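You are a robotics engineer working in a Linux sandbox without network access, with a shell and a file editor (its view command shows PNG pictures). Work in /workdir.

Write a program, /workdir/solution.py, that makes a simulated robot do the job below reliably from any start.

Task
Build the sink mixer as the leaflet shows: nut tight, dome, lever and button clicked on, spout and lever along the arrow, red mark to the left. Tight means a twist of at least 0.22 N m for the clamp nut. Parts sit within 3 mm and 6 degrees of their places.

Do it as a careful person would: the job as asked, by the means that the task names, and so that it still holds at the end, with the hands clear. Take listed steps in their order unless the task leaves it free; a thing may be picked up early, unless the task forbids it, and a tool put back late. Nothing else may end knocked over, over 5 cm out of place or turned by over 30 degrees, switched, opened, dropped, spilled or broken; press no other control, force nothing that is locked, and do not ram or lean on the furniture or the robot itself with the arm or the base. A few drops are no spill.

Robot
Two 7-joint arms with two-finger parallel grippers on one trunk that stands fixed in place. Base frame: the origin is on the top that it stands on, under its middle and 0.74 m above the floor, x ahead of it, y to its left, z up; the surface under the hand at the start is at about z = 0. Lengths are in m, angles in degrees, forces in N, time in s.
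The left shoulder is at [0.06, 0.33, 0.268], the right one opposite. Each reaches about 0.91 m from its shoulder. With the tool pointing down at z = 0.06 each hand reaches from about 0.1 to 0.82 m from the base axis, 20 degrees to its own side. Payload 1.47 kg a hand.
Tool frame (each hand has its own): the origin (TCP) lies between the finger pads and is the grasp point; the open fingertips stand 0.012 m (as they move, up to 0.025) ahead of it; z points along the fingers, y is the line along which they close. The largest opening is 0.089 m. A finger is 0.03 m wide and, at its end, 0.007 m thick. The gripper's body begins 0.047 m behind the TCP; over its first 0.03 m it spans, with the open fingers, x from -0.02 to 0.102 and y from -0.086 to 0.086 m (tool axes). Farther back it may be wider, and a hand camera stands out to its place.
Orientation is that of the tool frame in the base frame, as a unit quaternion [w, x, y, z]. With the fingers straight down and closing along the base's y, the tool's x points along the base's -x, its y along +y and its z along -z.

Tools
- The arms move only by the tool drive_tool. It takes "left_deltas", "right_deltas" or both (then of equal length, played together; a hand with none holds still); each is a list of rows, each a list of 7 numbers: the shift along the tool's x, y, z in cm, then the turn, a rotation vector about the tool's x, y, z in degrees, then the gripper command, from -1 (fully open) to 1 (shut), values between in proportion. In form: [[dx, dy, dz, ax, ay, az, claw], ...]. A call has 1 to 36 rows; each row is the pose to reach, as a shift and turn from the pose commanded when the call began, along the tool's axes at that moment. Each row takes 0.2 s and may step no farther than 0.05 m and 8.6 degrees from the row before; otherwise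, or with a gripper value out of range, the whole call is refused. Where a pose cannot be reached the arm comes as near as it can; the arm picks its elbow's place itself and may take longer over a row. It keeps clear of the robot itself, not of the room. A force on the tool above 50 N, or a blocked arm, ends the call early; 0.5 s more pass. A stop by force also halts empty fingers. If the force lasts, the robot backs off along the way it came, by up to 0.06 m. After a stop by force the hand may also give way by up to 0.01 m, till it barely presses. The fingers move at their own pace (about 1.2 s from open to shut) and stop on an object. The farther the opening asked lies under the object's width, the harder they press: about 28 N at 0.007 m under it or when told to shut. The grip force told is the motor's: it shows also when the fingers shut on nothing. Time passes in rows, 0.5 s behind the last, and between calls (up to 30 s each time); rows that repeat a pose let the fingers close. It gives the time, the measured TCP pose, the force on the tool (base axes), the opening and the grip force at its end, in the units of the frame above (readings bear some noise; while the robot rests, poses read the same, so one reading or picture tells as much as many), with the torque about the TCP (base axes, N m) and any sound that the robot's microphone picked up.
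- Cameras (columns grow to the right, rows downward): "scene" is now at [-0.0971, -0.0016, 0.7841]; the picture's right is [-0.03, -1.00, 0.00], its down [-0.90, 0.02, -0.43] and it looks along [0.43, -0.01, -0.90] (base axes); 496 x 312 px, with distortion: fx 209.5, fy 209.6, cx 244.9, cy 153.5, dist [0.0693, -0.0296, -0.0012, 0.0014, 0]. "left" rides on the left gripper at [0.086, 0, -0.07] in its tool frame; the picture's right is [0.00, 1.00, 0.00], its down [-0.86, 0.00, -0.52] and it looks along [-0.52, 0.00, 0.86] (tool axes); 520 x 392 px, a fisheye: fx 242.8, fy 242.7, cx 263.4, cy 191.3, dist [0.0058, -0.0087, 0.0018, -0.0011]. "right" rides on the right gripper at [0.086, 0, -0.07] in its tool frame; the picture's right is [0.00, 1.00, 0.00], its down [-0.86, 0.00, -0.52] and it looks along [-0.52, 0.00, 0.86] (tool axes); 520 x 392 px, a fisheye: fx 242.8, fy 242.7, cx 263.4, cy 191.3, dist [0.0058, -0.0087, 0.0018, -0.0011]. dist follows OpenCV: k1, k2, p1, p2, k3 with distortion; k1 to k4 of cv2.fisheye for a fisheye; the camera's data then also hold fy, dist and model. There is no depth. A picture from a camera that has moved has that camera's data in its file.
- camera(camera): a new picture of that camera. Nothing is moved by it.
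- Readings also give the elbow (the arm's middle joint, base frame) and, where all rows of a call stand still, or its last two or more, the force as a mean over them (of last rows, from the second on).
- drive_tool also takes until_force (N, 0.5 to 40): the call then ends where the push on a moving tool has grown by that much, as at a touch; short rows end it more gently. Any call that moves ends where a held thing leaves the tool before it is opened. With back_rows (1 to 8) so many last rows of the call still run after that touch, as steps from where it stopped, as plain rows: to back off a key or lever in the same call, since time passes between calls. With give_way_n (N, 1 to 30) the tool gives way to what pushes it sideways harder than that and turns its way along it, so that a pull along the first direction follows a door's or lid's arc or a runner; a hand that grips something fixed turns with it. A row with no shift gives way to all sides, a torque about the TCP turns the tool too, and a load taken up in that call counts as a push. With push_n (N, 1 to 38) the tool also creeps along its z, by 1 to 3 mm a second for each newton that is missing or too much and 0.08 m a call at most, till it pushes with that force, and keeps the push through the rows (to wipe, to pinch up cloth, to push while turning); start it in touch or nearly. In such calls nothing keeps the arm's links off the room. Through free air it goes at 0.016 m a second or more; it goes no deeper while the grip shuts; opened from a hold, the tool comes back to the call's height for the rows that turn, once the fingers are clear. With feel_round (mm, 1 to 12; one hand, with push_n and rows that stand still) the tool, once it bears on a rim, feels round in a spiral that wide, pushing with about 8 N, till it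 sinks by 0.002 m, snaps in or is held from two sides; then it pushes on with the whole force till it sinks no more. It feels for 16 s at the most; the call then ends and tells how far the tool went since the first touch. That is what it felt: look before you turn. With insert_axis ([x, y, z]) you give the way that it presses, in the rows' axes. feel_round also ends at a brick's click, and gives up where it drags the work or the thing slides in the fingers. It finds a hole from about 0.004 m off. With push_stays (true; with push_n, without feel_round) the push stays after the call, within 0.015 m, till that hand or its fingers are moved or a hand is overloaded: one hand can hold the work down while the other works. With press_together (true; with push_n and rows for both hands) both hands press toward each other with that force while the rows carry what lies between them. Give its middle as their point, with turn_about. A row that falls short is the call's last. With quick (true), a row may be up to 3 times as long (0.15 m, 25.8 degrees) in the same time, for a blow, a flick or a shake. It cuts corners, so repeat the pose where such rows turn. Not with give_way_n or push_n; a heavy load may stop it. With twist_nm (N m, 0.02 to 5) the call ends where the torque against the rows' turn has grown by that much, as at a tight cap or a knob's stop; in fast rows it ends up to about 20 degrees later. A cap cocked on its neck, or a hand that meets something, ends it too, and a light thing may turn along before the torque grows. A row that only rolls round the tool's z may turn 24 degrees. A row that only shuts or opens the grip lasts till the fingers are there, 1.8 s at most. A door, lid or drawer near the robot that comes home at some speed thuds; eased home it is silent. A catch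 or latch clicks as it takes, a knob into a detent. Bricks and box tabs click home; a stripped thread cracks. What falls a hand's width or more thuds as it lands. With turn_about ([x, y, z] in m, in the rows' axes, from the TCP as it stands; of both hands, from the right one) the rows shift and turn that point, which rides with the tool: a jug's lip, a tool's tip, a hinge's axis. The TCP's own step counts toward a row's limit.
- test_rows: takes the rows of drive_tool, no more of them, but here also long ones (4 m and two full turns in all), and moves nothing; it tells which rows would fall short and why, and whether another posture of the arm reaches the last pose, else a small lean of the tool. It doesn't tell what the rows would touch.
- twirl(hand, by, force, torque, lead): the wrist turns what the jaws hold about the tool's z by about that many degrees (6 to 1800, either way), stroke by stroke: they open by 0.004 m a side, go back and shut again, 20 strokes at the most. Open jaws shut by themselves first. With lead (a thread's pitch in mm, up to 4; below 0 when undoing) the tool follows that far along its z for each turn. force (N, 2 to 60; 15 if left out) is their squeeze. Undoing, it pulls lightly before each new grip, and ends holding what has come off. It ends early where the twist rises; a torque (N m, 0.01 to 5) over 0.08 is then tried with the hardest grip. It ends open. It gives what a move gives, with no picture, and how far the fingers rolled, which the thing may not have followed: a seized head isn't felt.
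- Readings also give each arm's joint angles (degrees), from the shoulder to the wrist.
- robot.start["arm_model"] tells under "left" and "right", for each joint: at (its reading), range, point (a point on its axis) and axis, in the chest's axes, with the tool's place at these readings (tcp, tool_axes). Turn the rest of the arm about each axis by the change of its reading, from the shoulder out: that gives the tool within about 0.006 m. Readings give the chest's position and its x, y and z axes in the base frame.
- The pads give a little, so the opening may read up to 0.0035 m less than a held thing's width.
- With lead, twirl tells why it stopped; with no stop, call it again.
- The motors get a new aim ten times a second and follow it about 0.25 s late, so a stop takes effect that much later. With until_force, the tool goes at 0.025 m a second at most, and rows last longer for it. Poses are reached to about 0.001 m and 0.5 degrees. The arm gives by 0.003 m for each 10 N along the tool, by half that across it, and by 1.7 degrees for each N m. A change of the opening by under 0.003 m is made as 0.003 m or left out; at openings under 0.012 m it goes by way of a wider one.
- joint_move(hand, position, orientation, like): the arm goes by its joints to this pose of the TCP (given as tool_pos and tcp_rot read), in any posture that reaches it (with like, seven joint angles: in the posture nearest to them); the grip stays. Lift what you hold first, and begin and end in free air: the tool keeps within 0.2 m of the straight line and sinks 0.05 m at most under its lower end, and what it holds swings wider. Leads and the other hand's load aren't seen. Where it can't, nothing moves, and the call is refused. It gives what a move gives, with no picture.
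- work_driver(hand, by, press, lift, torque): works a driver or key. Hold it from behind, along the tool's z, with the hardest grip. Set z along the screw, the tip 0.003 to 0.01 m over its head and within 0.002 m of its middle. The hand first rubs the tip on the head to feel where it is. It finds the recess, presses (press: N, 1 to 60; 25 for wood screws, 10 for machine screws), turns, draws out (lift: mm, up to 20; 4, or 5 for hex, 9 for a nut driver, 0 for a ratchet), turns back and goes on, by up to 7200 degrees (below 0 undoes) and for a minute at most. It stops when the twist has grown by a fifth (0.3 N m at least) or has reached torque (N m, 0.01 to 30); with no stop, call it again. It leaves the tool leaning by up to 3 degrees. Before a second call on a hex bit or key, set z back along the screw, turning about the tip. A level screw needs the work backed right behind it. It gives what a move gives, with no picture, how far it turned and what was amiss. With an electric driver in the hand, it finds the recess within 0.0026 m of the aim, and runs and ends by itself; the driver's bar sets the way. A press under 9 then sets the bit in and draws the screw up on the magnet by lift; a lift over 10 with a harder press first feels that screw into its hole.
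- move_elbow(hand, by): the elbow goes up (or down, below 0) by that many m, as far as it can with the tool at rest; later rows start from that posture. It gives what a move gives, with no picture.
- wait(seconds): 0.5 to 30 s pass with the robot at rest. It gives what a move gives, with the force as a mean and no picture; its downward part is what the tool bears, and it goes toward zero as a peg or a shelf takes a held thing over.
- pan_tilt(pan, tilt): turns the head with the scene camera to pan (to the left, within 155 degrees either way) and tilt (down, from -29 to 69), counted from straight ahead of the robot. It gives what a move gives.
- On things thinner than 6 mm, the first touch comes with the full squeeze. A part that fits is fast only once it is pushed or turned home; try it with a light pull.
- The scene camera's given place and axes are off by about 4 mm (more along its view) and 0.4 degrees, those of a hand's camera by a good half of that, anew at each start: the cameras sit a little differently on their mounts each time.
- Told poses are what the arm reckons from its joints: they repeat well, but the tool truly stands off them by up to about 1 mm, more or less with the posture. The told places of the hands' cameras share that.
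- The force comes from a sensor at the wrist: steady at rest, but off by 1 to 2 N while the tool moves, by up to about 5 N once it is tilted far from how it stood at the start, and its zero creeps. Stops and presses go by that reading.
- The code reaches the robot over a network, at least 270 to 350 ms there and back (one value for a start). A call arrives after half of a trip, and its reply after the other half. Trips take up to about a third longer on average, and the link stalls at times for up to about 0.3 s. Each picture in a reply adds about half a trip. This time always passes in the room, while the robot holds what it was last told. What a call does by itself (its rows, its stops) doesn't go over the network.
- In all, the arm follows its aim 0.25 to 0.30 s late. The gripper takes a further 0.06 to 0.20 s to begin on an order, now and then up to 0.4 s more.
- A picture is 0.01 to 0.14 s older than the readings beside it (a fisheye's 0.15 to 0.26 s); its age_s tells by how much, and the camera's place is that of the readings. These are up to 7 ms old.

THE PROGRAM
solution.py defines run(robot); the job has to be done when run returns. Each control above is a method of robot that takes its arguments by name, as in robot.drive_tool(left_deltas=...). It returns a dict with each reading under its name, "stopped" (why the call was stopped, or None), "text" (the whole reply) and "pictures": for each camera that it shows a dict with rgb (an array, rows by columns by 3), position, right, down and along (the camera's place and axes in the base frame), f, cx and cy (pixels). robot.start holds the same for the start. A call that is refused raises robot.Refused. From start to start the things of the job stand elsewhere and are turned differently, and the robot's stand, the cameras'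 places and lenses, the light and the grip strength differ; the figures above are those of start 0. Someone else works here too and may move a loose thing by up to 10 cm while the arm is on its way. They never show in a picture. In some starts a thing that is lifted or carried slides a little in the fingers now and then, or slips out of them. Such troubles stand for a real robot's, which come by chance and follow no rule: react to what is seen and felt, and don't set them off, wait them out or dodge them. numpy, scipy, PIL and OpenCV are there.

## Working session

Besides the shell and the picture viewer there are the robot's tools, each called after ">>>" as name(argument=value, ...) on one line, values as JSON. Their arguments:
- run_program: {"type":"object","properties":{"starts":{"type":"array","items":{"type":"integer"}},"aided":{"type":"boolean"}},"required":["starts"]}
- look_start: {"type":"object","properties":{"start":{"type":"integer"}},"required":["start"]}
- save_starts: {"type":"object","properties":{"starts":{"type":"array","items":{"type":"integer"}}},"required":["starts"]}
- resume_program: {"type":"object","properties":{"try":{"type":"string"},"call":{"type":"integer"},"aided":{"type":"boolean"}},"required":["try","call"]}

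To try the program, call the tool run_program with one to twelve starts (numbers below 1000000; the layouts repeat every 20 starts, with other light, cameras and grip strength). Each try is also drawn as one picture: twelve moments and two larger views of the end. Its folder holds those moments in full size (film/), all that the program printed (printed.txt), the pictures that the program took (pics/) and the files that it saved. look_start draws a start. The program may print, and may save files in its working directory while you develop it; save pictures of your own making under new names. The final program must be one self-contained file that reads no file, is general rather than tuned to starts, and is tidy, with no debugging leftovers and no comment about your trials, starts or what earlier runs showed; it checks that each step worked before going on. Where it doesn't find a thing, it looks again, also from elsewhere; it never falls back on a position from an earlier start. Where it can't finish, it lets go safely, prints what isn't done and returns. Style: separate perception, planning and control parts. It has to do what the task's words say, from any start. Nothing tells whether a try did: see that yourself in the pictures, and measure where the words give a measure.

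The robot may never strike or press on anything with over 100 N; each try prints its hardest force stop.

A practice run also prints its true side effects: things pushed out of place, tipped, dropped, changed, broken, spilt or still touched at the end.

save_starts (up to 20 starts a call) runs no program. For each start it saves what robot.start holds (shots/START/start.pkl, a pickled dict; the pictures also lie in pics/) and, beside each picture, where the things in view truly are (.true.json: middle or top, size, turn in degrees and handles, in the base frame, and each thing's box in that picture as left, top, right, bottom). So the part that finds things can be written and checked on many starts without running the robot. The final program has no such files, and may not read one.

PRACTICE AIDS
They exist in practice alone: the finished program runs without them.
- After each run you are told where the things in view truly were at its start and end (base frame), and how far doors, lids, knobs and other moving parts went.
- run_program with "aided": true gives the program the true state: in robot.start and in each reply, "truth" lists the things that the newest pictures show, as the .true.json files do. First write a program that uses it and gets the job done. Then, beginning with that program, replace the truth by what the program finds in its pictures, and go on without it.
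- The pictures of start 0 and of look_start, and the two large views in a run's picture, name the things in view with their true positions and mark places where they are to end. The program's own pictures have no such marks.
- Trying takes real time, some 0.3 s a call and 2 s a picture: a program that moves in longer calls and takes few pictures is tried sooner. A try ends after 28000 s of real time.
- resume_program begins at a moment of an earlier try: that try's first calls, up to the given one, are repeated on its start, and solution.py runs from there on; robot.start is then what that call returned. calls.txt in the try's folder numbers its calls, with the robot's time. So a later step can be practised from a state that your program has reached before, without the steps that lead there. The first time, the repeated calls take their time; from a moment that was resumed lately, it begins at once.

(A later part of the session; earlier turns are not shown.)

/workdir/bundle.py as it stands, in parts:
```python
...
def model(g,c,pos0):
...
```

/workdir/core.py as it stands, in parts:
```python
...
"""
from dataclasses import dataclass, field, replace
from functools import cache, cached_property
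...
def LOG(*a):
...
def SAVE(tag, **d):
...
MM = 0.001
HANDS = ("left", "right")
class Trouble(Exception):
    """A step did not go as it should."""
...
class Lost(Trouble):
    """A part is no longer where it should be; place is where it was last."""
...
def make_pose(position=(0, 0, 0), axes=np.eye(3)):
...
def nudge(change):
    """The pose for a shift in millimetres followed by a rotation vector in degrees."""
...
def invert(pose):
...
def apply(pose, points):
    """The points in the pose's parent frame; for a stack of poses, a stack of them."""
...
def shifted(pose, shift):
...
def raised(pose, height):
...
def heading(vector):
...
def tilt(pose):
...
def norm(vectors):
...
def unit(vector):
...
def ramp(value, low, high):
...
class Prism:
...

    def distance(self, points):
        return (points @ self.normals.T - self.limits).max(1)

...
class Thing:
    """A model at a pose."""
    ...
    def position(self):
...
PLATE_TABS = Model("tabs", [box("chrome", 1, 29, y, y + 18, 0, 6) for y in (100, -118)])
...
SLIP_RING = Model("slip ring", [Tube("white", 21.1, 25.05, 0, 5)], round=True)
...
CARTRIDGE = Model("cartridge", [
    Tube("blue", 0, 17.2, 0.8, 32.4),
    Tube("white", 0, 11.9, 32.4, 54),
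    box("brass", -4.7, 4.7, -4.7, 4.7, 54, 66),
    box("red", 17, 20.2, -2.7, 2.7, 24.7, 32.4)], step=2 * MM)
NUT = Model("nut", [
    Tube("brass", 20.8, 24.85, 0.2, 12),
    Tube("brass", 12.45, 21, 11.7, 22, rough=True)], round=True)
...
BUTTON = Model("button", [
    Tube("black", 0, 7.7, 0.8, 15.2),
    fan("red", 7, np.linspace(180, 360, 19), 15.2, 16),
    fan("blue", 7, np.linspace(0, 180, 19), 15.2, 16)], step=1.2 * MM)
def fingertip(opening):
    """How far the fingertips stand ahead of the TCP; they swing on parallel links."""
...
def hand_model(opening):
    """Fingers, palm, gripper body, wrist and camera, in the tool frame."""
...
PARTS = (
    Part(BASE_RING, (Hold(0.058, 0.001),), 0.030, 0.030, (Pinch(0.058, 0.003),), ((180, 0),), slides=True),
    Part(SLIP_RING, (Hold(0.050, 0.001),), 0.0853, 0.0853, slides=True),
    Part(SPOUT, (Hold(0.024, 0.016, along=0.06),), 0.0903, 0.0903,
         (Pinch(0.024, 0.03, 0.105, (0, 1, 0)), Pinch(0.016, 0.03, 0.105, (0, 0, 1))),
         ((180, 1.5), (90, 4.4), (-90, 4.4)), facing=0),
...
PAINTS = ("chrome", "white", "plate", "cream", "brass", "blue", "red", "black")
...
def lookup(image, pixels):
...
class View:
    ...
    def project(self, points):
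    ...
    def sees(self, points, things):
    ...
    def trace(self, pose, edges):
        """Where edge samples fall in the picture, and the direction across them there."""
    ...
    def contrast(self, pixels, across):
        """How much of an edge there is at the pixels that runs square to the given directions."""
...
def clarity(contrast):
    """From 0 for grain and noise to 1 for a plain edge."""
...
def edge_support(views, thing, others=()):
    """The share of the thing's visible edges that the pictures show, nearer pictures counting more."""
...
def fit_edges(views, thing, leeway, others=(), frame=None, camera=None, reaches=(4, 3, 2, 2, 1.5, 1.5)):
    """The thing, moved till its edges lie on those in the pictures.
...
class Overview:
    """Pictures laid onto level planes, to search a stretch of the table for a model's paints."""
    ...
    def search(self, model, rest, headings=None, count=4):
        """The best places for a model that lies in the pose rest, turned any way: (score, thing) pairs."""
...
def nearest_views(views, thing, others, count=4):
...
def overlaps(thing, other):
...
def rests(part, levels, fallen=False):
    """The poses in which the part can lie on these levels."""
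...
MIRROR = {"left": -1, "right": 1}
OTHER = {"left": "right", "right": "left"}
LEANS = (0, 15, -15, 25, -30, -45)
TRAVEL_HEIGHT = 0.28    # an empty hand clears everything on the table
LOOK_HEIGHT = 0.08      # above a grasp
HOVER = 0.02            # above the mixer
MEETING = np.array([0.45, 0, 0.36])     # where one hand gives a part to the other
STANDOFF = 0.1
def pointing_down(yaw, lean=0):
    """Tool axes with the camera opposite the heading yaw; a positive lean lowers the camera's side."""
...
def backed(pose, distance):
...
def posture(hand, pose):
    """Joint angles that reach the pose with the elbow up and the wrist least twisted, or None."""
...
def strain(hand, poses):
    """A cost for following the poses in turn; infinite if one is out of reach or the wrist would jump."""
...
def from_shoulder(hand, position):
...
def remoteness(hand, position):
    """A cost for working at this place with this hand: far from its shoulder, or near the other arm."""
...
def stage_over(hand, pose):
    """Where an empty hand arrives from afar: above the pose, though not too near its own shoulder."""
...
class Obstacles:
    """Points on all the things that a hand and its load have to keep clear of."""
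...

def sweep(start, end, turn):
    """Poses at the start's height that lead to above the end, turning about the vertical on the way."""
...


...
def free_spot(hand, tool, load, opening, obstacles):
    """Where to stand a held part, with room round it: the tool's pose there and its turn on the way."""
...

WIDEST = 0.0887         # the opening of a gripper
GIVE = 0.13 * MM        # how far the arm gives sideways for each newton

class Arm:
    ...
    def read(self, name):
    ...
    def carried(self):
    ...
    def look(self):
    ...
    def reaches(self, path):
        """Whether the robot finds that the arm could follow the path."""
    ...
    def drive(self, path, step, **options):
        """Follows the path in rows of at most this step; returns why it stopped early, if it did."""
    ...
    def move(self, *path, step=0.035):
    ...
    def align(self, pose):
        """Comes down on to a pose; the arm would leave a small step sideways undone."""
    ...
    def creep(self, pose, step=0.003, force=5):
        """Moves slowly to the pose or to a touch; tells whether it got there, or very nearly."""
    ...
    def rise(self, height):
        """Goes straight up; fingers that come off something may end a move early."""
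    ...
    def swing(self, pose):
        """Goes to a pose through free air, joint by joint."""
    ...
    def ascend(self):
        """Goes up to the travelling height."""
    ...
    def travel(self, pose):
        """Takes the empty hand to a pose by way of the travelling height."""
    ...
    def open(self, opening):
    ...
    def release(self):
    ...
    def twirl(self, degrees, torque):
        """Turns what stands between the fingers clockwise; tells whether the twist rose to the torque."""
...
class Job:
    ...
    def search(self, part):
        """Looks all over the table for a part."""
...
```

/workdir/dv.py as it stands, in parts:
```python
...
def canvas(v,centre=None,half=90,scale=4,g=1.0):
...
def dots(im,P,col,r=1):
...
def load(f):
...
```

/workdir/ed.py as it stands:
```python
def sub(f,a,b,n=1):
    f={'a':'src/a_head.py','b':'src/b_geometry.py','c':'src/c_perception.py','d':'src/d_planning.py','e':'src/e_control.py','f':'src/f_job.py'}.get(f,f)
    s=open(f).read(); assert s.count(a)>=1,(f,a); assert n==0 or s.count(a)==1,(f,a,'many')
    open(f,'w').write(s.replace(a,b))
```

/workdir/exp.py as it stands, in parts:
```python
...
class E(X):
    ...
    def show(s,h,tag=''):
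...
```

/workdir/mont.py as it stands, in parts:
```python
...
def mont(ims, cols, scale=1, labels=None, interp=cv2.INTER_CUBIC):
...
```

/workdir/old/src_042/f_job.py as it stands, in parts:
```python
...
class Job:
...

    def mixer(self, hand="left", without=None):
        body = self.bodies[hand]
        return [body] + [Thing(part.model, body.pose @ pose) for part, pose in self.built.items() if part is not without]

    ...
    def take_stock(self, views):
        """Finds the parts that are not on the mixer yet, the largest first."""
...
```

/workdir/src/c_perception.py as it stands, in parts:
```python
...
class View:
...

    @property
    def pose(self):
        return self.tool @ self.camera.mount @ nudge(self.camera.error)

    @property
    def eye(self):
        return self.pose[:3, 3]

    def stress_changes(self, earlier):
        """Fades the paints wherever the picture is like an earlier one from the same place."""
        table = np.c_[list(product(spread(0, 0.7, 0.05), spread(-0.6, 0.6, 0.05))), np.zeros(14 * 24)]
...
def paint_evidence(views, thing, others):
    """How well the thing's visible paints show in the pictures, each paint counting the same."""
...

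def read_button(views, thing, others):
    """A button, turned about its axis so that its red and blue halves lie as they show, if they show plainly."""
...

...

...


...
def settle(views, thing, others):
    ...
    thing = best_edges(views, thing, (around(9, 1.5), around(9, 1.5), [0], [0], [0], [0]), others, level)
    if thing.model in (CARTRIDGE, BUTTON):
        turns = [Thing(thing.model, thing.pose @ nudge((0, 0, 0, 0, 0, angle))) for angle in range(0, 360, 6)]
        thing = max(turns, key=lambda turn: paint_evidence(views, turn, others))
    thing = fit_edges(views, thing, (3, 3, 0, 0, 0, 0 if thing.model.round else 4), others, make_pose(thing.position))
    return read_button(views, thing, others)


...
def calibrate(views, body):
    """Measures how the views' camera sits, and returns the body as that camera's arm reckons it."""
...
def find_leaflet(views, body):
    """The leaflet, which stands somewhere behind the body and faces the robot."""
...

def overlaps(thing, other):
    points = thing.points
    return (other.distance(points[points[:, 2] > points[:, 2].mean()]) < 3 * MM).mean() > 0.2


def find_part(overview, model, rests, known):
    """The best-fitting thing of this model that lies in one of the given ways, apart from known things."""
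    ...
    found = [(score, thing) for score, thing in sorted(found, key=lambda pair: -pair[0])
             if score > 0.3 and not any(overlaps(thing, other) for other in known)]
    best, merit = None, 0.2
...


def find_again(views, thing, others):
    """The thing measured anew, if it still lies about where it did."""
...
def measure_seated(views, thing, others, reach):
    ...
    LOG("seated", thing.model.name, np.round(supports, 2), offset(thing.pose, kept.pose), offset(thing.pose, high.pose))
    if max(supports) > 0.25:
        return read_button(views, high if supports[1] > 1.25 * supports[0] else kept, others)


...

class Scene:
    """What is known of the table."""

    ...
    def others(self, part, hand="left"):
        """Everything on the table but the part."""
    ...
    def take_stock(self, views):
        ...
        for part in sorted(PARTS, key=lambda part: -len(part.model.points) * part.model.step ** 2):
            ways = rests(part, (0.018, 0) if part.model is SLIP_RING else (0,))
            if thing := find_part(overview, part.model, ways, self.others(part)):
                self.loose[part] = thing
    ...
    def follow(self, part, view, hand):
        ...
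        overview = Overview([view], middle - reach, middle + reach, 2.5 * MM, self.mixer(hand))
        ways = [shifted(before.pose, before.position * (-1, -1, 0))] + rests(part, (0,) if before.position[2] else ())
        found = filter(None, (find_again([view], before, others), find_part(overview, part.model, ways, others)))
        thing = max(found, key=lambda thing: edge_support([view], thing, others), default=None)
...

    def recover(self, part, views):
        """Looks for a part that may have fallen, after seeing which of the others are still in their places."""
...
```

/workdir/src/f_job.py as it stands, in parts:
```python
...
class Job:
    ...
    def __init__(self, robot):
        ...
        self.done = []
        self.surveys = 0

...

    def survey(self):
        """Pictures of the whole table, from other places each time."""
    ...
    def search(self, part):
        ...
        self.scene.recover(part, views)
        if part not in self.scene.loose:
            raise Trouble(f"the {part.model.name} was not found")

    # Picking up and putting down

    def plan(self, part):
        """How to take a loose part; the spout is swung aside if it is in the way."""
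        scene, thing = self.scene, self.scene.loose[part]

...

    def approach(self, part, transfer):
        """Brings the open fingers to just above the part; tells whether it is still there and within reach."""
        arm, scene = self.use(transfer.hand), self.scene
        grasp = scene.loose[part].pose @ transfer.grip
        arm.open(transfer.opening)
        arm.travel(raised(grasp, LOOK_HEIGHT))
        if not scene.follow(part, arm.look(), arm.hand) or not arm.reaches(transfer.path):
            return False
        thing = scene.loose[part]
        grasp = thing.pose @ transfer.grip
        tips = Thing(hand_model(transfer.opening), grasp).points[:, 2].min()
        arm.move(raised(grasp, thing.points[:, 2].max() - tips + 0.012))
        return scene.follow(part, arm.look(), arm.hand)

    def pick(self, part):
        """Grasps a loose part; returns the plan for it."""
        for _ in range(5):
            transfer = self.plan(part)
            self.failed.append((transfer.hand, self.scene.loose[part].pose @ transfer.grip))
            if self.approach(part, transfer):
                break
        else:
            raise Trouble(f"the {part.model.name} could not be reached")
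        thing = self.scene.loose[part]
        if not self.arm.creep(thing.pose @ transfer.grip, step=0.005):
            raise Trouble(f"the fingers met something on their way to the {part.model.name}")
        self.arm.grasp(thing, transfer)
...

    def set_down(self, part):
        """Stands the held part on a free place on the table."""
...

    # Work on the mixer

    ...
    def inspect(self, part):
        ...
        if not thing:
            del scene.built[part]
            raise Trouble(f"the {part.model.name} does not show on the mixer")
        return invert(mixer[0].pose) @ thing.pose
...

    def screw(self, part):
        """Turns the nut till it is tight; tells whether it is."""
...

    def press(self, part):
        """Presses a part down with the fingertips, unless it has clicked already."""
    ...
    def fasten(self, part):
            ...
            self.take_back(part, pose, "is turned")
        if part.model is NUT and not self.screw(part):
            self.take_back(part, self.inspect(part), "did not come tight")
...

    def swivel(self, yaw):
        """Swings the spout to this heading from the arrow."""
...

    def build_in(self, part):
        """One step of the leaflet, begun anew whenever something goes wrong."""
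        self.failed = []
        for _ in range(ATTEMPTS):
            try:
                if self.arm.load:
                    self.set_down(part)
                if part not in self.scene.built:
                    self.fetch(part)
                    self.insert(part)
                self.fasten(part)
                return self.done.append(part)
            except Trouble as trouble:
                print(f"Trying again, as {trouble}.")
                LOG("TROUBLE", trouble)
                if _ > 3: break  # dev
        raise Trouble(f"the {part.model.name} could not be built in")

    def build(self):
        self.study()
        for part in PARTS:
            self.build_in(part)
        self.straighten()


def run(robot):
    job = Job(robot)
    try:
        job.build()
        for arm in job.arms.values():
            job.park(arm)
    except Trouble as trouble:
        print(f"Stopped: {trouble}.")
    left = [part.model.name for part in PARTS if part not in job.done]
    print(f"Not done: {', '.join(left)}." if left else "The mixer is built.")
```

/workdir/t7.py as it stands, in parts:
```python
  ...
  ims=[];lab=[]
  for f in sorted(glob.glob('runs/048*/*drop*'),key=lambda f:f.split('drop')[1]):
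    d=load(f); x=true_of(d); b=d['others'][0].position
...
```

View /workdir/v/show.png

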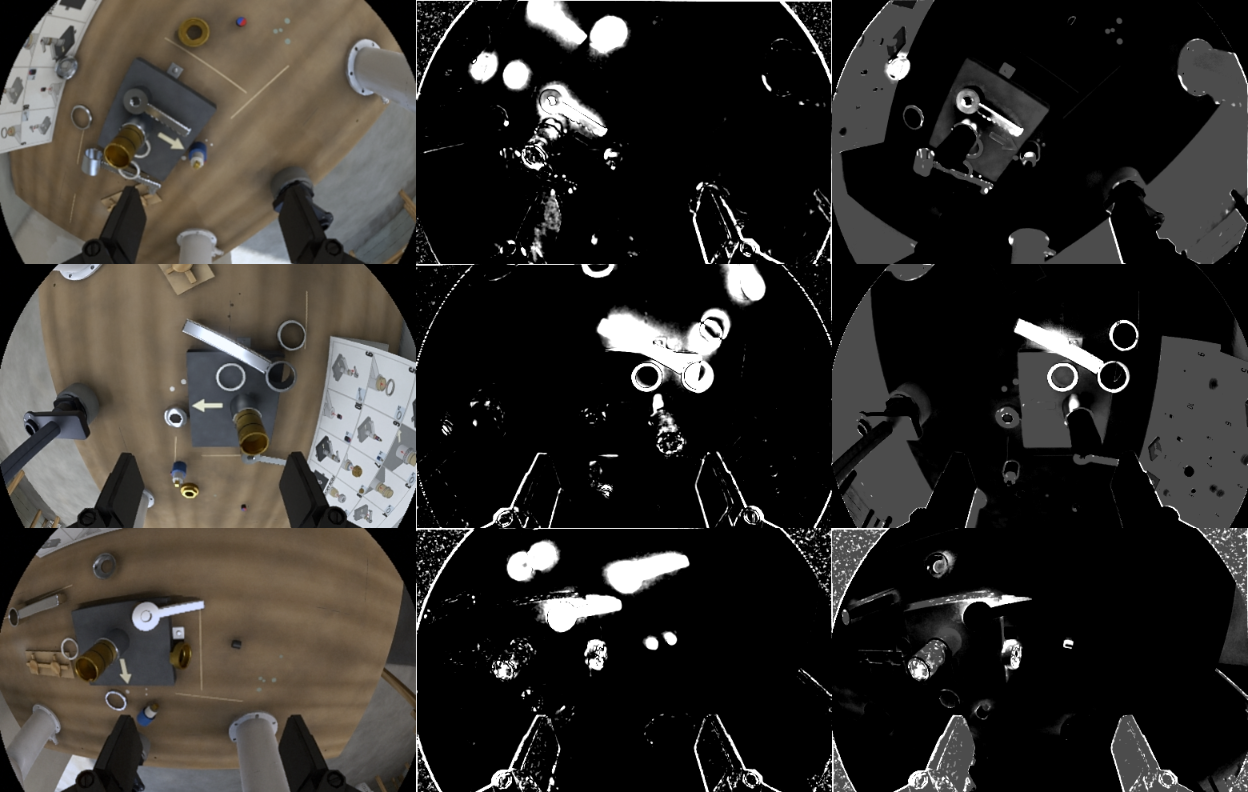

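```bash
cd /workdir; cat > e1.py <<'E'
from ed import sub
sub('c','ramp(light, 0.35, 0.2)], -1)','grey * ramp(light, 0.55, 0.35)], -1)')
sub('c','''def find_body(views):''','''def tumble(views, thing, others):
    """A roughly known thing that may lean on something, tried in all six ways till it fits the pictures."""
    views, random = nearest_views(views, thing, others), np.random.default_rng(0)
    points, _, paints = thing.model.skin
    middle, paints = make_pose(points.mean(0)), np.array([PAINTS.index(paint) for paint in paints])
    radii = np.sqrt(points.var(0).sum() - points.var(0))
    scatter = np.diag(np.r_[6, 6, 6, np.degrees(7 * MM / radii).clip(0, 25)] ** 2)
    for _ in range(10):
        changes = random.multivariate_normal(np.zeros(6), scatter, 200)
        poses = thing.pose @ middle @ np.array([nudge(change) for change in changes]) @ invert(middle)
        score = -((apply(poses, points[::10])[..., 2].min(1) / (5 * MM)).clip(None, 0) ** 2) * 0.3
        for view in views:
            edges = random.permutation(view.edges(thing, others))[:100]
            some = random.permutation(len(points))[:200]
            some = some[view.sees(apply(thing.pose, points[some]), (thing, *others))]
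            if len(edges) and len(some):
                shown = lookup(view.paints, view.project(apply(poses, points[some]))) / 255
                score += shown[:, np.arange(len(some)), paints[some]].mean(1)
                score += clarity(view.contrast(*view.trace(poses, edges))).mean(1)
        best = changes[np.argsort(-score)[:20]]
        thing = Thing(thing.model, thing.pose @ middle @ nudge(best.mean(0)) @ invert(middle))
        scatter = 0.3 * scatter + 0.7 * best.T @ best / len(best)
    return fit_edges(views, thing, (3, 3, 3, 5, 5, 0 if thing.model.round else 5), others)


def paint_share(views, thing, others):
    """The share of the thing's visible surface that has its own paint in the pictures."""
    points, _, paints = thing.model.skin
    points, own = apply(thing.pose, points), (np.arange(len(points)), [PAINTS.index(paint) for paint in paints])
    shown = np.concatenate([lookup(view.paints, view.project(points))[own][view.sees(points, (thing, *others))]
                            for view in views])
    return shown.mean() / 255 if len(shown) else 0.0


def find_body(views):''')
E
python3 e1.py; python3 build.py; cat > t9.py <<'E'
"candidates of all drops"
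from t10 import *
import core,time
core.LOG=lambda *a:None
def run(r):
    extra=[]
    for f in sorted(glob.glob(r+'/*drop*')):
        d,C=gated(f); m=d['lost'].model; part=next(p for p in PARTS if p.model is m); V=d['views']
        if C: V=V[:8]
        c=d['lost'].position[:2]; O=d['others']+extra
        ov=Overview(V,np.maximum(c-.38,(-.1,-.75)),np.minimum(c+.38,(.85,.75)),3*MM,[t for t in d['others'] if t.model not in [p.model for p in PARTS]])
        t0=time.time()
        found=[p for rest in rests(part,(0,.015,.03),True) for p in ov.search(m,rest,count=6)]
        found=[(s,t) for s,t in sorted(found,key=lambda p:-p[0]) if not any(overlaps(t,o) for o in O)][:8]
        x=true_of(d)
        mid=lambda t: apply(t.pose,np.array(MID[m.name])*MM)
        res=[]
        for s,t in found:
            u=tumble(V,t,O); N=nearest_views(V,u,O); res.append((edge_support(N,u,O),paint_share(N,u,O),s,u))
        res.sort(key=lambda r:-r[0]*r[1]); extra.append(res[0][3])
        print(f[14:-4].replace('_drop',''),x and x['tilt'],round(time.time()-t0),*['|%d %d %d t%d'%(a*100,b*100,s*100,tilt(t.pose))+(' e%d'%(norm(mid(t)-x['centre'])*1000) if x else '') for a,b,s,t in res[:4]],flush=True)
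        pickle.dump([(a,b,t.pose) for a,b,s,t in res],open(f[:-4].replace('drop','cands')+'.pkl','wb'))
for r in sys.argv[1:]: run(r)
E
cat > t11.py <<'E'
from t10 import *
ims=[];lab=[]
for f in sorted(glob.glob('runs/048*/*drop*'),key=lambda f:f.split('drop')[1]):
    d=load(f); m=d['lost'].model; t=Thing(m,pickle.load(open(f[:-4].replace('drop','cands')+'.pkl','rb'))[0][2])
    v=nearest_views(d['views'][:8],t,d['others'],1)[0]; c=t.points.mean(0)
    h=int(np.abs(v.project(t.points)-v.project(c)).max()*1.2+6); e=v.edges(t,[])[::2]
    im,g=canvas(v,c,h,140/2/h); dots(im,g(v.trace(t.pose,e)[0]),(0,255,0),.6)
    ims.append(cv2.resize(im,(140,140))); lab.append(f[14:17]+' %d'%tilt(t.pose))
cv2.imwrite('v/show.png',mont(ims,9,1,lab))
E
export OMP_NUM_THREADS=1; (python3 t9.py runs/048_start30[125] > v/a.txt &  python3 t9.py runs/048_start30[69] runs/048_start313 > v/b.txt; wait); sort -t_ -k2 v/a.txt v/b.txt | cut -c1-150; python3 t11.py
```

```text
305/003_base_ring 0 10 |59 64 72 t0 e0 |63 60 75 t179 e1 |35 99 27 t153 e134 |22 94 31 t22 e293
302/003_base_ring 0 10 |65 69 77 t177 e1 |62 67 79 t1 e1 |27 74 32 t144 e444 |25 76 35 t35 e439
306/003_base_ring 0 12 |40 97 29 t37 e395 |60 63 79 t2 e0 |58 64 74 t176 e0 |32 80 27 t125 e357
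313/003_base_ring 134 10 |48 91 24 t155 e298 |32 92 26 t30 e305 |28 93 32 t31 e362 |21 98 27 t53 e336
309/003_base_ring 17 11 |57 72 48 t151 e430 |32 95 31 t66 e218 |54 50 56 t30 e436 |28 95 31 t30 e238
301/003_base_ring 180 11 |69 89 95 t178 e1 |69 89 43 t178 e1 |56 89 91 t5 e2 |55 89 44 t5 e2
306/027_button 90 13 |58 44 74 t167 e1 |62 37 51 t168 e1 |34 66 38 t136 e192 |52 38 58 t172 e1
305/027_button None 11 |35 89 44 t80 |50 62 91 t158 |48 63 60 t156 |59 48 72 t103
309/027_button None 11 |49 72 80 t163 |44 68 59 t116 |47 53 65 t85 |50 46 44 t92
313/025_button None 12 |78 52 75 t5 |78 52 33 t4 |76 51 45 t6 |38 24 23 t150
301/028_button None 9 |12 89 42 t85 |8 95 44 t120 |15 45 31 t60 |7 91 54 t171
302/028_button None 9 |60 34 53 t92 |22 82 30 t64 |19 90 53 t137 |16 88 37 t140
309/015_cartridge 90 14 |56 71 88 t90 e2 |54 73 82 t91 e0 |37 69 55 t172 e28 |34 68 54 t174 e26
313/013_cartridge 90 15 |58 72 71 t88 e1 |53 69 77 t89 e3 |51 69 43 t89 e3 |50 65 44 t163 e29
301/016_cartridge 90 16 |60 84 76 t88 e0 |59 84 61 t89 e0 |57 83 50 t94 e3 |34 51 49 t85 e33
305/015_cartridge 90 16 |65 77 88 t90 e2 |63 76 54 t90 e3 |61 75 72 t90 e1 |50 51 54 t88 e34
306/015_cartridge 90 18 |62 61 82 t89 e0 |59 60 55 t89 e0 |57 58 41 t89 e2 |40 42 51 t90 e32
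302/016_cartridge None 14 |67 50 24 t0 |64 50 45 t0 |28 31 32 t106 |28 29 24 t120
306/021_dome 180 13 |52 57 24 t179 e1 |51 57 25 t178 e1 |51 56 45 t177 e1 |51 56 73 t177 e1
305/021_dome None 12 |39 67 43 t162 |38 65 38 t13 |35 55 29 t124 |34 54 27 t124
313/019_dome None 12 |60 91 78 t177 |60 91 64 t176 |60 91 87 t177 |60 91 16 t177
302/022_dome None 13 |48 78 42 t124 |47 73 28 t124 |43 72 43 t56 |41 72 24 t57
301/022_dome None 13 |53 69 36 t0 |53 69 51 t1 |53 69 19 t0 |53 69 22 t0
309/021_dome None 15 |53 61 50 t26 |56 56 34 t176 |59 51 51 t176 |59 50 68 t175
306/024_lever 34 21 |68 66 69 t34 e0 |67 66 52 t34 e1 |67 66 65 t33 e1 |50 76 56 t141 e18
309/024_lever None 19 |61 64 70 t177 |61 65 57 t179 |45 69 65 t11 |44 69 53 t13
305/024_lever None 20 |38 56 50 t96 |38 56 67 t96 |29 51 48 t91 |26 49 50 t104
313/022_lever None 20 |59 59 53 t176 |60 58 82 t178 |59 58 58 t177 |44 61 52 t10
301/025_lever None 20 |63 64 50 t4 |62 64 39 t3 |55 63 40 t169 |53 63 40 t168
302/025_lever None 23 |57 57 48 t5 |45 66 45 t140 |44 66 45 t138 |47 57 44 t33
306/018_nut 111 15 |63 74 40 t111 e2 |63 74 45 t111 e2 |63 74 60 t111 e2 |63 74 68 t111 e2
305/018_nut 180 13 |67 81 89 t13 e10 |67 80 76 t13 e11 |67 80 56 t13 e11 |67 75 77 t176 e2
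309/018_nut 180 14 |69 73 54 t177 e2 |68 74 65 t177 e2 |68 73 46 t177 e2 |68 73 79 t177 e2
302/019_nut None 11 |59 82 41 t15 |59 81 48 t14 |64 75 86 t179 |58 82 72 t14
313/016_nut None 13 |67 75 68 t176 |67 75 57 t177 |67 75 81 t177 |67 76 59 t176
301/019_nut None 15 |62 67 53 t14 |60 68 80 t13 |55 71 74 t9 |63 62 40 t12
305/006_slip_ring 0 10 |83 88 87 t1 e0 |72 80 47 t1 e302 |54 75 25 t58 e201 |54 74 35 t58 e201
306/012_slip_ring 10 10 |76 77 14 t10 e1 |76 78 62 t10 e1 |76 77 32 t10 e1 |74 77 20 t10 e1
301/012_slip_ring 13 10 |68 92 25 t10 e80 |68 92 65 t10 e80 |68 92 45 t10 e80 |65 80 19 t12 e1
309/012_slip_ring 14 9 |69 66 60 t5 e42 |68 66 22 t6 e42 |64 69 17 t15 e1 |68 65 35 t4 e42
309/006_slip_ring 175 11 |80 83 37 t1 e175 |81 75 31 t3 e0 |56 83 32 t56 e230 |52 88 32 t56 e224
302/006_slip_ring 180 11 |83 85 92 t0 e0 |79 81 33 t1 e223 |49 78 33 t56 e272 |44 74 25 t56 e242
305/012_slip_ring 180 9 |87 87 19 t0 e1 |86 86 86 t1 e0 |86 86 44 t1 e0 |86 86 25 t1 e0
301/006_slip_ring 29 10 |79 83 32 t0 e46 |69 91 52 t29 e0 |49 84 34 t57 e283 |51 61 45 t19 e154
306/006_slip_ring 90 11 |86 72 33 t0 e1805 |48 65 24 t55 e2177 |35 80 32 t64 e2171 |34 75 29 t63 e2066
313/006_slip_ring None 11 |77 78 72 t0 |77 78 32 t1 |46 76 26 t62 |40 70 25 t58
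302/012_slip_ring None 7 |79 84 66 t2 |37 68 23 t77 |34 46 22 t15 |29 45 21 t71
306/009_spout 0 27 |52 57 78 t167 e6 |52 57 65 t167 e6 |50 57 76 t167 e5 |53 50 79 t16 e5
301/009_spout 10 25 |53 55 75 t9 e1 |52 55 69 t9 e1 |38 63 57 t26 e6 |38 64 61 t27 e6
305/009_spout 12 20 |61 59 60 t12 e1 |59 60 59 t12 e2 |41 63 66 t167 e9 |32 53 63 t5 e43
309/009_spout 3 22 |54 63 89 t11 e5 |55 59 73 t8 e3 |46 63 70 t172 e9 |44 64 71 t168 e9
313/009_spout None 23 |56 65 77 t91 |56 64 63 t91 |54 65 69 t91 |37 68 57 t90
302/009_spout None 25 |50 61 74 t93 |41 67 88 t91 |40 67 60 t91 |32 62 55 t171
```

View /workdir/v/show.png

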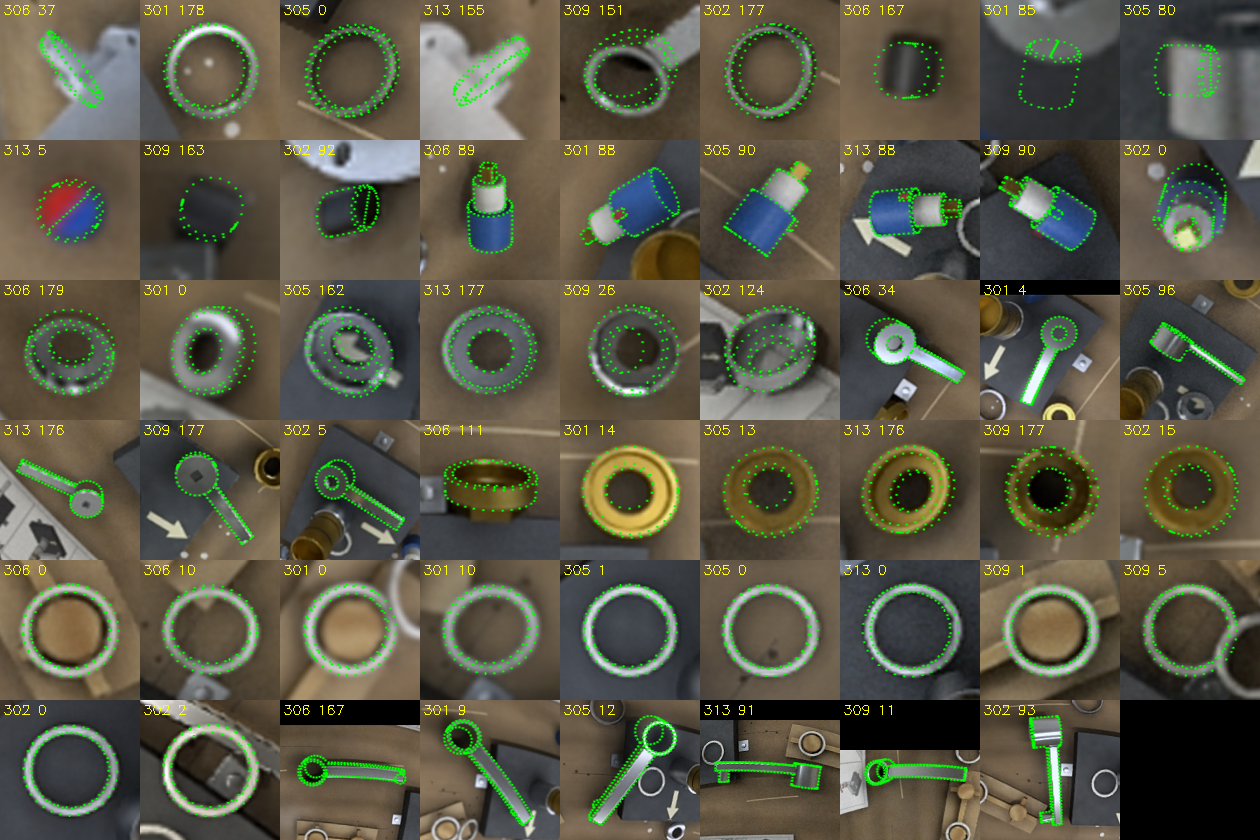

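```bash
cd /workdir; head -c 300 solution.py | head -3; grep -c "def tumble" core.py
```

```text
"""Builds the sink mixer of the leaflet with two arms and their hand cameras.

Geometry     poses, simple solids, and the models of the parts and of the hand
1
```

```bash
cd /workdir; cat > e1.py <<'E'
from ed import sub
import re
s=open('src/c_perception.py').read()
i=s.index('    def recover(self, part, views):')
s=s[:i]+'''    def track(self, views):
        """Sees which loose parts are still in their places, and looks for those that aren't."""
        overview = self.overview(views)
        for part in [part for part, thing in self.loose.items() if not find_again(views, thing, self.others(part))]:
            LOG("moved", part.model.name)
            if thing := find_part(overview, part.model, upright_rests(part), self.others(part)):
                self.loose[part] = thing

    def suspects(self, part, views):
        """What could be a part that has fallen, the likeliest first."""
        overview, known, found = self.overview(views), self.others(part), []
        guesses = [pair for rest in rests(part, (0, 0.015, 0.03), fallen=True)
                   for pair in overview.search(part.model, rest, count=6)]
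        guesses = [thing for _, thing in sorted(guesses, key=lambda pair: -pair[0]) if not overlaps(thing, known)]
        for merit, thing in fit_fallen(views, part, guesses[:10], known):
            if merit > 0.03 and all(norm(thing.middle - other.middle) > 0.05 for other in found):
                found.append(thing)
        return found[:3]

    def confirm(self, part, suspect, views, hand):
        """Tells from close by whether the suspect is the part, and notes how it lies."""
        middle = make_pose(part.model.points.mean(0))
        turns = [(0, 0), (90, 0), (180, 0), (-90, 0), (0, 90), (0, 180), (0, -90)]
        guesses = [Thing(part.model, suspect.pose @ middle @ nudge((0, 0, 0, *turn, 0)) @ invert(middle))
                   for turn in turns]
        fits = fit_fallen(views, part, guesses, self.others(part, hand))
        SAVE("confirm " + part.model.name, views=views, suspect=suspect, thing=fits[0][1] if fits else None, others=self.others(part, hand))
        if fits and fits[0][0] > 0.07:
            self.loose[part] = fits[0][1]
        return part in self.loose
'''
open('src/c_perception.py','w').write(s)
sub('b','''    def distance(self, points):
        return self.model.distance(apply(invert''','''    @property
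    def middle(self):
        return self.points.mean(0)

    def gap(self, others):
        """The distance to the nearest of the other things; below zero, how deep it is in one."""
        return min(other.distance(self.points).min() for other in others)

    def distance(self, points):
        return self.model.distance(apply(invert''')
sub('c','''def overlaps(thing, other):
    points = thing.points
    return (other.distance(points[points[:, 2] > points[:, 2].mean()]) < 3 * MM).mean() > 0.2
''','''def overlaps(thing, others):
    upper = thing.points[thing.points[:, 2] > thing.middle[2]]
    return any((other.distance(upper) < 3 * MM).mean() > 0.2 for other in others)
''')
sub('c','if score > 0.3 and not any(overlaps(thing, other) for other in known)]','if score > 0.3 and not overlaps(thing, known)]')
sub('c','''class Scene:''','''def upright_rests(part):
    """How a part is laid out: on the table, or a slip ring on its rest."""
    return rests(part, (0.018, 0) if part.model is SLIP_RING else (0,))


def could_lie(part, thing, others):
    """Whether a part could stay in this pose, flat on the table or leaning on something."""
    gap, lowest = thing.gap(others), thing.points[:, 2].min()
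    flat = lowest < 3 * MM and any(abs(tilt(thing.pose) - tilt(rest)) < 6 for rest in rests(part, (0,), fallen=True))
    return gap > -4 * MM and lowest > -3 * MM and (flat or gap < 4 * MM)


def fit_fallen(views, part, guesses, others):
    """The fits that grow out of guesses at a fallen part: (merit, thing) pairs, the best first."""
    fits = []
    for guess in guesses:
        thing = tumble(views, guess, others)
        near = nearest_views(views, thing, others)
        merit = edge_support(near, thing, others) ** 2 * paint_share(near, thing, others)
        LOG("fallen", part.model.name, np.round([merit, edge_support(near, thing, others)], 2), could_lie(part, thing, others), thing.middle * 1000, round(tilt(thing.pose)))
        if not overlaps(thing, others) or thing.gap(others) > -2 * MM:
            fits.append((merit if could_lie(part, thing, others) else merit / 2, thing))
    return sorted(fits, key=lambda fit: -fit[0])


class Scene:''')
sub('c','''            ways = rests(part, (0.018, 0) if part.model is SLIP_RING else (0,))
            if thing := find_part(overview, part.model, ways, self.others(part)):''','''            if thing := find_part(overview, part.model, upright_rests(part), self.others(part)):''')
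sub('c','''        ways = [shifted(before.pose, before.position * (-1, -1, 0))] + rests(part, (0,) if before.position[2] else ())
''','''        ways = [shifted(before.pose, before.position * (-1, -1, 0))] + upright_rests(part)[1:]
''')
sub('c','''    if thing.model in (CARTRIDGE, BUTTON):
        turns = [Thing(thing.model, thing.pose @ nudge((0, 0, 0, 0, 0, angle))) for angle in range(0, 360, 6)]
        thing = max(turns, key=lambda turn: paint_evidence(views, turn, others))
    thing = fit_edges''','''    thing = turn_marks(views, thing, others)
    thing = fit_edges''')
sub('c','''def read_button(''','''def turn_marks(views, thing, others):
    """A cartridge or button, turned about its axis so that its marks lie about where they show."""
    turns = [Thing(thing.model, thing.pose @ nudge((0, 0, 0, 0, 0, angle))) for angle in range(0, 360, 6)]
    marked = thing.model in (CARTRIDGE, BUTTON)
    return max(turns, key=lambda turn: paint_evidence(views, turn, others)) if marked else thing


def read_button(''')
sub('c','''    return fit_edges(views, thing, (3, 3, 3, 5, 5, 0 if thing.model.round else 5), others)
''','''    return fit_edges(views, turn_marks(views, thing, others), (3, 3, 3, 5, 5, 0 if thing.model.round else 5), others)
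''')
sub('c','''    if max(supports) > 0.25:
        return read_button(views, high if supports[1] > 1.25 * supports[0] else kept, others)
''','''    is_high = supports[1] > 1.25 * supports[0] and high.gap(others) > min(0, kept.gap(others)) - 2 * MM
    best = high if is_high else kept
    LOG("share", round(paint_share(views, best, others), 2), round(high.gap(others) * 1000, 1), round(kept.gap(others) * 1000, 1))
    if supports[int(is_high)] > 0.28 and paint_share(views, best, others) > 0.17:
        return read_button(views, best, others)
''')
E
python3 e1.py; python3 build.py; cat > t9.py <<'E'
from t10 import *
import core,time
core.LOG=lambda *a:None
def run(r):
    extra=[]
    for f in sorted(glob.glob(r+'/*drop*')):
        d,C=gated(f); m=d['lost'].model; part=next(p for p in PARTS if p.model is m); V=d['views'][:8]
        s=Scene(); s.bodies['left']=d['others'][0]; P=[p.model for p in PARTS]
        s.fixtures=[t for t in d['others'][1:] if t.model not in P]; s.loose=dict(enumerate([t for t in d['others'] if t.model in P]+extra))
        t0=time.time(); R=s.suspects(part,V); x=true_of(d)
        mid=lambda t: apply(t.pose,np.array(MID[m.name])*MM)
        extra+=R[:1]; O=s.others(part)
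        def mer(t): N=nearest_views(V,t,O); return 100*edge_support(N,t,O)**2*paint_share(N,t,O)
        print(f[14:-4].replace('_drop',''),x and x['tilt'],round(time.time()-t0),*['|%d %s t%d'%(mer(t),'+' if could_lie(part,t,O) else '-',tilt(t.pose))+(' e%d'%(norm(mid(t)-x['centre'])*1000) if x else '') for t in R],flush=True)
        pickle.dump([(0,0,t.pose) for t in R or [d['lost']]],open(f[:-4].replace('drop','cands')+'.pkl','wb'))
for r in sys.argv[1:]: run(r)
E
export OMP_NUM_THREADS=1; (python3 t9.py runs/048_start30[125] > v/a.txt &  python3 t9.py runs/048_start30[69] runs/048_start313 > v/b.txt; wait); sort -t_ -k2 v/a.txt v/b.txt | cut -c1-150; python3 t11.py
```

```text
Still running in the background as job /tmp/bash_jobs.1000/e0639fbc07a5 (pid 19585).
```

```bash
cd /workdir; cat > e1.py <<'E'
from ed import sub
sub('a','from dataclasses','from contextlib import suppress\nfrom dataclasses')
sub('d','''def sweep(start''','''def round_trip(hand, place):
    """Poses that turn the hand three quarters round at this place, in the way that its wrist allows."""
    first = heading(from_shoulder(hand, place)) - MIRROR[hand] * 45
    return [make_pose(place, pointing_down(first - MIRROR[hand] * turn)) for turn in range(0, 271, 45)]


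def vantage(point, obstacles):
    """A hand and a place near above the point, where it has room to look from all sides."""
    inward = unit((MEETING - point)[:2] - (0.1, 0))
    choices = [(hand, np.r_[point[:2] + shift * inward, height])
               for hand, shift, height in product(HANDS, (0, 0.04, 0.08, 0.13, 0.2), (0.13, 0.17, 0.21, 0.25, 0.29))]
    for hand, place in sorted(choices, key=lambda choice: remoteness(*choice) + 15 * norm(choice[1] - point)):
        poses = round_trip(hand, place)
        poses = [stage_over(hand, poses[0]), (stage_over(hand, poses[0]) + poses[0]) / 2, *poses]
        if obstacles.gap(*(Thing(hand_model(WIDEST), pose) for pose in poses)) > HOVER and strain(hand, poses) < 12:
            return hand, place
    raise Trouble("there is no room to look from close by")


def sweep(start''')
sub('e','''WIDEST = 0.0887         # the opening of a gripper
''','')
sub('d','''LEANS = (0,''','''WIDEST = 0.0887         # the opening of a gripper
LEANS = (0,''')
s=open('src/f_job.py').read()
def between(a,b,new):
    global s
    i=s.index(a); j=s.index(b,i) if b else len(s); s=s[:i]+new+s[j:]
between('        self.surveys = 0','\n    def use','''        self.first_views = []           # the table as it was laid out
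        self.searches = 0               # for the present part
''')
between('    def survey(self):','    # Picking up','''    def survey(self, count):
        """Pictures of the whole table; the count of earlier surveys sets the places that they are taken from."""
        views, (shift, swing) = [], ((0, 0), (0.04, 35), (-0.02, -35))[count % 3]
        for hand in HANDS:
            arm, side = self.use(hand), -MIRROR[hand]
            arm.open(WIDEST)
            for x, y, yaw in SURVEY:
                place = x + shift, side * (y + shift), TRAVEL_HEIGHT
                poses = [make_pose(place, pointing_down(side * (yaw + swing + more))) for more in (0, 20)]
                arm.travel(next(pose for pose in poses if posture(hand, pose) is not None))
                views.append(arm.look())
        return views

    def look_round(self, hand, place):
        """Pictures from up to four sides, with the hand at this place."""
        arm, (first, *poses) = self.use(hand), round_trip(hand, place)[::2]
        arm.open(WIDEST)
        arm.travel(first)
        views = [arm.look()]
        while poses and not arm.drive([poses.pop(0)], 0.035):
            views.append(arm.look())
        return views

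    def study(self):
        """Finds the body, measures both cameras against it, and finds what else is on the table."""
        scene, views = self.scene, []
        for count in range(3):
            views += self.survey(count)
            if body := find_body(views):
                break
        else:
            raise Trouble("the mixer's body was not found")
        for hand in HANDS[::-1]:
            for height in (0.21, 0.19, 0.24):
                views += self.look_round(hand, body.position + (0, 0, height))
                if measured := calibrate([view for view in views if view.camera is self.arm.camera], body):
                    break
            else:
                raise Trouble(f"the {hand} camera could not measure the mixer's body")
            scene.bodies[hand] = measured
            LOG("body", hand, scene.bodies[hand].position * 1000, heading(scene.bodies[hand].pose[:, 0]), self.arm.camera.error)
        leaflet = find_leaflet(views, body)
        scene.fixtures += [Thing(PLATE_TABS, scene.bodies["left"].pose)] + ([leaflet] if leaflet else [])
        SAVE("study", views=views, bodies=list(scene.bodies.values()), leaflet=leaflet)
        scene.take_stock(views)
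        self.first_views = views[:2 * len(SURVEY)]

    def search(self, part):
        """Looks all over the table for a part, then from close by; failing that, it may be on the mixer."""
        scene, worker, views = self.scene, self.arm.hand, self.survey(self.searches)
        if self.searches % 3 == 0:
            for view, earlier in zip(views, self.first_views):
                view.stress_changes(earlier)
        self.searches += 1
        scene.track(views)
        suspects = scene.suspects(part, views)
        SAVE("search " + part.model.name, views=views, thing=(suspects or [None])[0], others=scene.others(part))
        for suspect in suspects:
            hand, place = vantage(suspect.middle, Obstacles([suspect, *scene.others(part)]))
            if scene.confirm(part, suspect, self.look_round(hand, place), hand):
                break
        place = scene.loose[part].position if part in scene.loose else scene.last_seen.get(part, np.zeros(3))
        self.axis = scene.bodies[worker].position[:2]
        if norm(place[:2] - self.axis) < (0.012 if part in scene.loose else 0.06):
            scene.mount(part, part.seat)
            self.use(worker).travel(round_trip(worker, np.r_[self.axis, TRAVEL_HEIGHT])[3])
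        elif part not in scene.loose:
            raise Trouble(f"the {part.model.name} was not found")

''')
between('    def approach(','        thing = self.scene.loose[part]\n        if not self.arm.creep','''    def approach(self, part, transfer):
        """Brings the open fingers to just above the part; tells whether it is still where it was."""
        arm, scene = self.use(transfer.hand), self.scene
        arm.open(transfer.opening)
        arm.travel(raised(scene.loose[part].pose @ transfer.grip, LOOK_HEIGHT))
        if not scene.follow(part, arm.look(), arm.hand):
            return False
        if not arm.reaches(transfer.path):
            raise Trouble(f"the {arm.hand} arm cannot take the {part.model.name} that way")
        thing = scene.loose[part]
        grasp = thing.pose @ transfer.grip
        tips = Thing(hand_model(transfer.opening), grasp).points[:, 2].min()
        arm.move(raised(grasp, thing.points[:, 2].max() - tips + 0.012))
        return scene.follow(part, arm.look(), arm.hand)

    def pick(self, part):
        """Grasps a loose part; returns the plan for it."""
        for _ in range(5):
            transfer = self.plan(part)
            self.failed.append((transfer.hand, self.scene.loose[part].pose @ transfer.grip))
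            if self.approach(part, transfer):
                break
            self.failed.pop()
        else:
            raise Trouble(f"the {part.model.name} did not stay in its place")
''')
between('    def set_down(','    # Work on the mixer','''    def let_go(self, part, end):
        """Lowers the held part from just above the tool's end pose till it touches, and leaves it there."""
        arm = self.arm
        arm.creep(raised(end, -0.012), step=0.002, force=3)
        self.scene.loose[part] = Thing(part.model, end @ arm.load.pose)
        arm.release()
        arm.rise(arm.aim[2, 3] + LOOK_HEIGHT)

    def set_down(self, part):
        """Stands the held part on a free place on the table."""
        arm, obstacles = self.arm, Obstacles(self.scene.others(part))
        end, turn = free_spot(arm.hand, arm.aim, arm.load, arm.load_width + 0.012, obstacles)
        self.carry(part, raised(end, 0.02), turn)
        self.let_go(part, end)

    def hand_over(self, part, transfer):
        """Gives a fallen part to the other hand; if that fails, it is put back."""
        giver, taker, relay, grasp = self.arm, self.arms[transfer.relay.hand], transfer.relay, self.arm.aim
        giver.ascend()
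        giver.swing(transfer.meeting @ transfer.grip)
        try:
            self.see_load(part, [])
            taker.open(relay.opening)
            taker.swing(backed(giver.carried.pose @ relay.grip, STANDOFF))
            taker.move(backed(giver.carried.pose @ relay.grip, 0.04))
            SAVE("meet " + part.model.name, view=taker.look(), thing=giver.carried)
            if not taker.creep(giver.carried.pose @ relay.grip):
                raise Trouble(f"the hands met when passing the {part.model.name}")
            taker.grasp(giver.carried, relay)
        except Trouble:
            taker.drive([backed(taker.aim, STANDOFF)], 0.02)
            self.park(taker)
            if giver.load:
                giver.travel(raised(grasp, 0.02))
                self.let_go(part, grasp)
            self.failed.append((giver.hand, grasp))
            raise
        self.arm = taker
        giver.release()
        giver.move(backed(giver.aim, STANDOFF))
        self.park(giver)
        side = -MIRROR[taker.hand]
        taker.swing(make_pose((0.4, side * 0.2, TRAVEL_HEIGHT), pointing_down(side * 150)))

''')
s=s.replace('''        if part not in self.scene.loose:
            self.search(part)
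        transfer = self.pick(part)
        if transfer.relay:
            self.hand_over(part, transfer)
            self.set_down(part)
            transfer = self.pick(part)
''','''        while (transfer := self.pick(part)).relay:
            self.hand_over(part, transfer)
            self.set_down(part)
''')
s=s.replace('''            del scene.built[part]
            raise Trouble(f"the {part.model.name} does not show on the mixer")''','''            del scene.built[part]
            raise Lost(f"the {part.model.name} does not show on the mixer", expected.position)''')
between('    def screw(self','    def press(self','''    def screw(self, height, degrees, torque):
        """Turns the nut, which stands at this height, by up to so much; tells whether its twist rose to the torque."""
        pose = self.over_axis(height + 0.003 + fingertip(0.062))
        self.arm.open(0.062)
        self.arm.align(raised(pose, 0.025))
        calls = abs(degrees) // 360
        return self.arm.creep(pose, step=0.005) and any(self.arm.twirl(degrees / calls, torque) for _ in range(calls))

''')
between('        if part.model is NUT and not self.screw','    def swivel','''        if part.model is NUT and not self.screw(pose[2, 3], 2160, NUT_TORQUE):
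            self.take_back(part, self.inspect(part), "did not come tight")
        if part.press is not None and not self.press(part):
            self.take_back(part, self.inspect(part), "did not click")
        self.scene.mount(part, part.home)
        if part.home != part.seat:
            pose = self.inspect(part)
        if part.model is NUT and pose[2, 3] > part.home + 0.003:
            self.screw(pose[2, 3], -720, 3 * NUT_TORQUE)
            self.arm.open(0.062)
            self.take_back(part, self.inspect(part), "jammed before it was home")

''')
between('    def build_in(self',None,'''    def build_in(self, part):
        """One step of the leaflet, taken up anew whenever something goes wrong."""
        scene, self.failed, self.searches = self.scene, [], 0
        for arm in self.arms.values():
            arm.clicked = False
        for _ in range(ATTEMPTS):
            try:
                if self.arm.load:
                    self.set_down(part)
                if part not in scene.loose and part not in scene.built:
                    self.search(part)
                if part in scene.loose:
                    self.fetch(part)
                    self.insert(part)
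                self.fasten(part)
                self.done.append(part)
                return
            except Trouble as trouble:
                print(f"Trying again, as {trouble}.")
                LOG("TROUBLE", trouble)
                if isinstance(trouble, Lost):
                    scene.last_seen[part] = trouble.place
        if self.arm.load:
            self.set_down(part)
        raise Trouble(f"the {part.model.name} could not be built in")

    def build(self):
        self.study()
        for part in PARTS:
            self.build_in(part)
        self.straighten()

    def withdraw(self):
        """Takes both hands clear of the work."""
        for arm in self.arms.values():
            with suppress(Trouble):
                if arm.load:
                    arm.creep(raised(arm.aim, -arm.aim[2, 3]), force=3)
                    arm.release()
                self.park(arm)


def run(robot):
    job = Job(robot)
    try:
        job.build()
        print("The mixer is built.")
    except Trouble as trouble:
        left = [part.model.name for part in PARTS if part not in job.done] or ["spout along the arrow"]
        print(f"Stopped, as {trouble}. Not done: {', '.join(left)}.")
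    job.withdraw()
''')
open('src/f_job.py','w').write(s)
sub('c','''
    def mixer(self''','''        self.last_seen = {}     # where parts went missing

    def mixer(self''')
E
sleep 120; cat /tmp/bash_jobs.1000/e0639fbc07a5/rc; cat v/a.txt v/b.txt | wc -l
```

```text
0
53
```

```bash
cd /workdir; cat /tmp/bash_jobs.1000/e0639fbc07a5/stdout | sed 's/None/-/' | paste - - | column -t -s$'\t' | cut -c1-170; cat /tmp/bash_jobs.1000/e0639fbc07a5/stderr; python3 e1.py; python3 build.py; python3 -m pyflakes core.py
```

```text
bash: column: command not found
python3.13: No module named pyflakes
```

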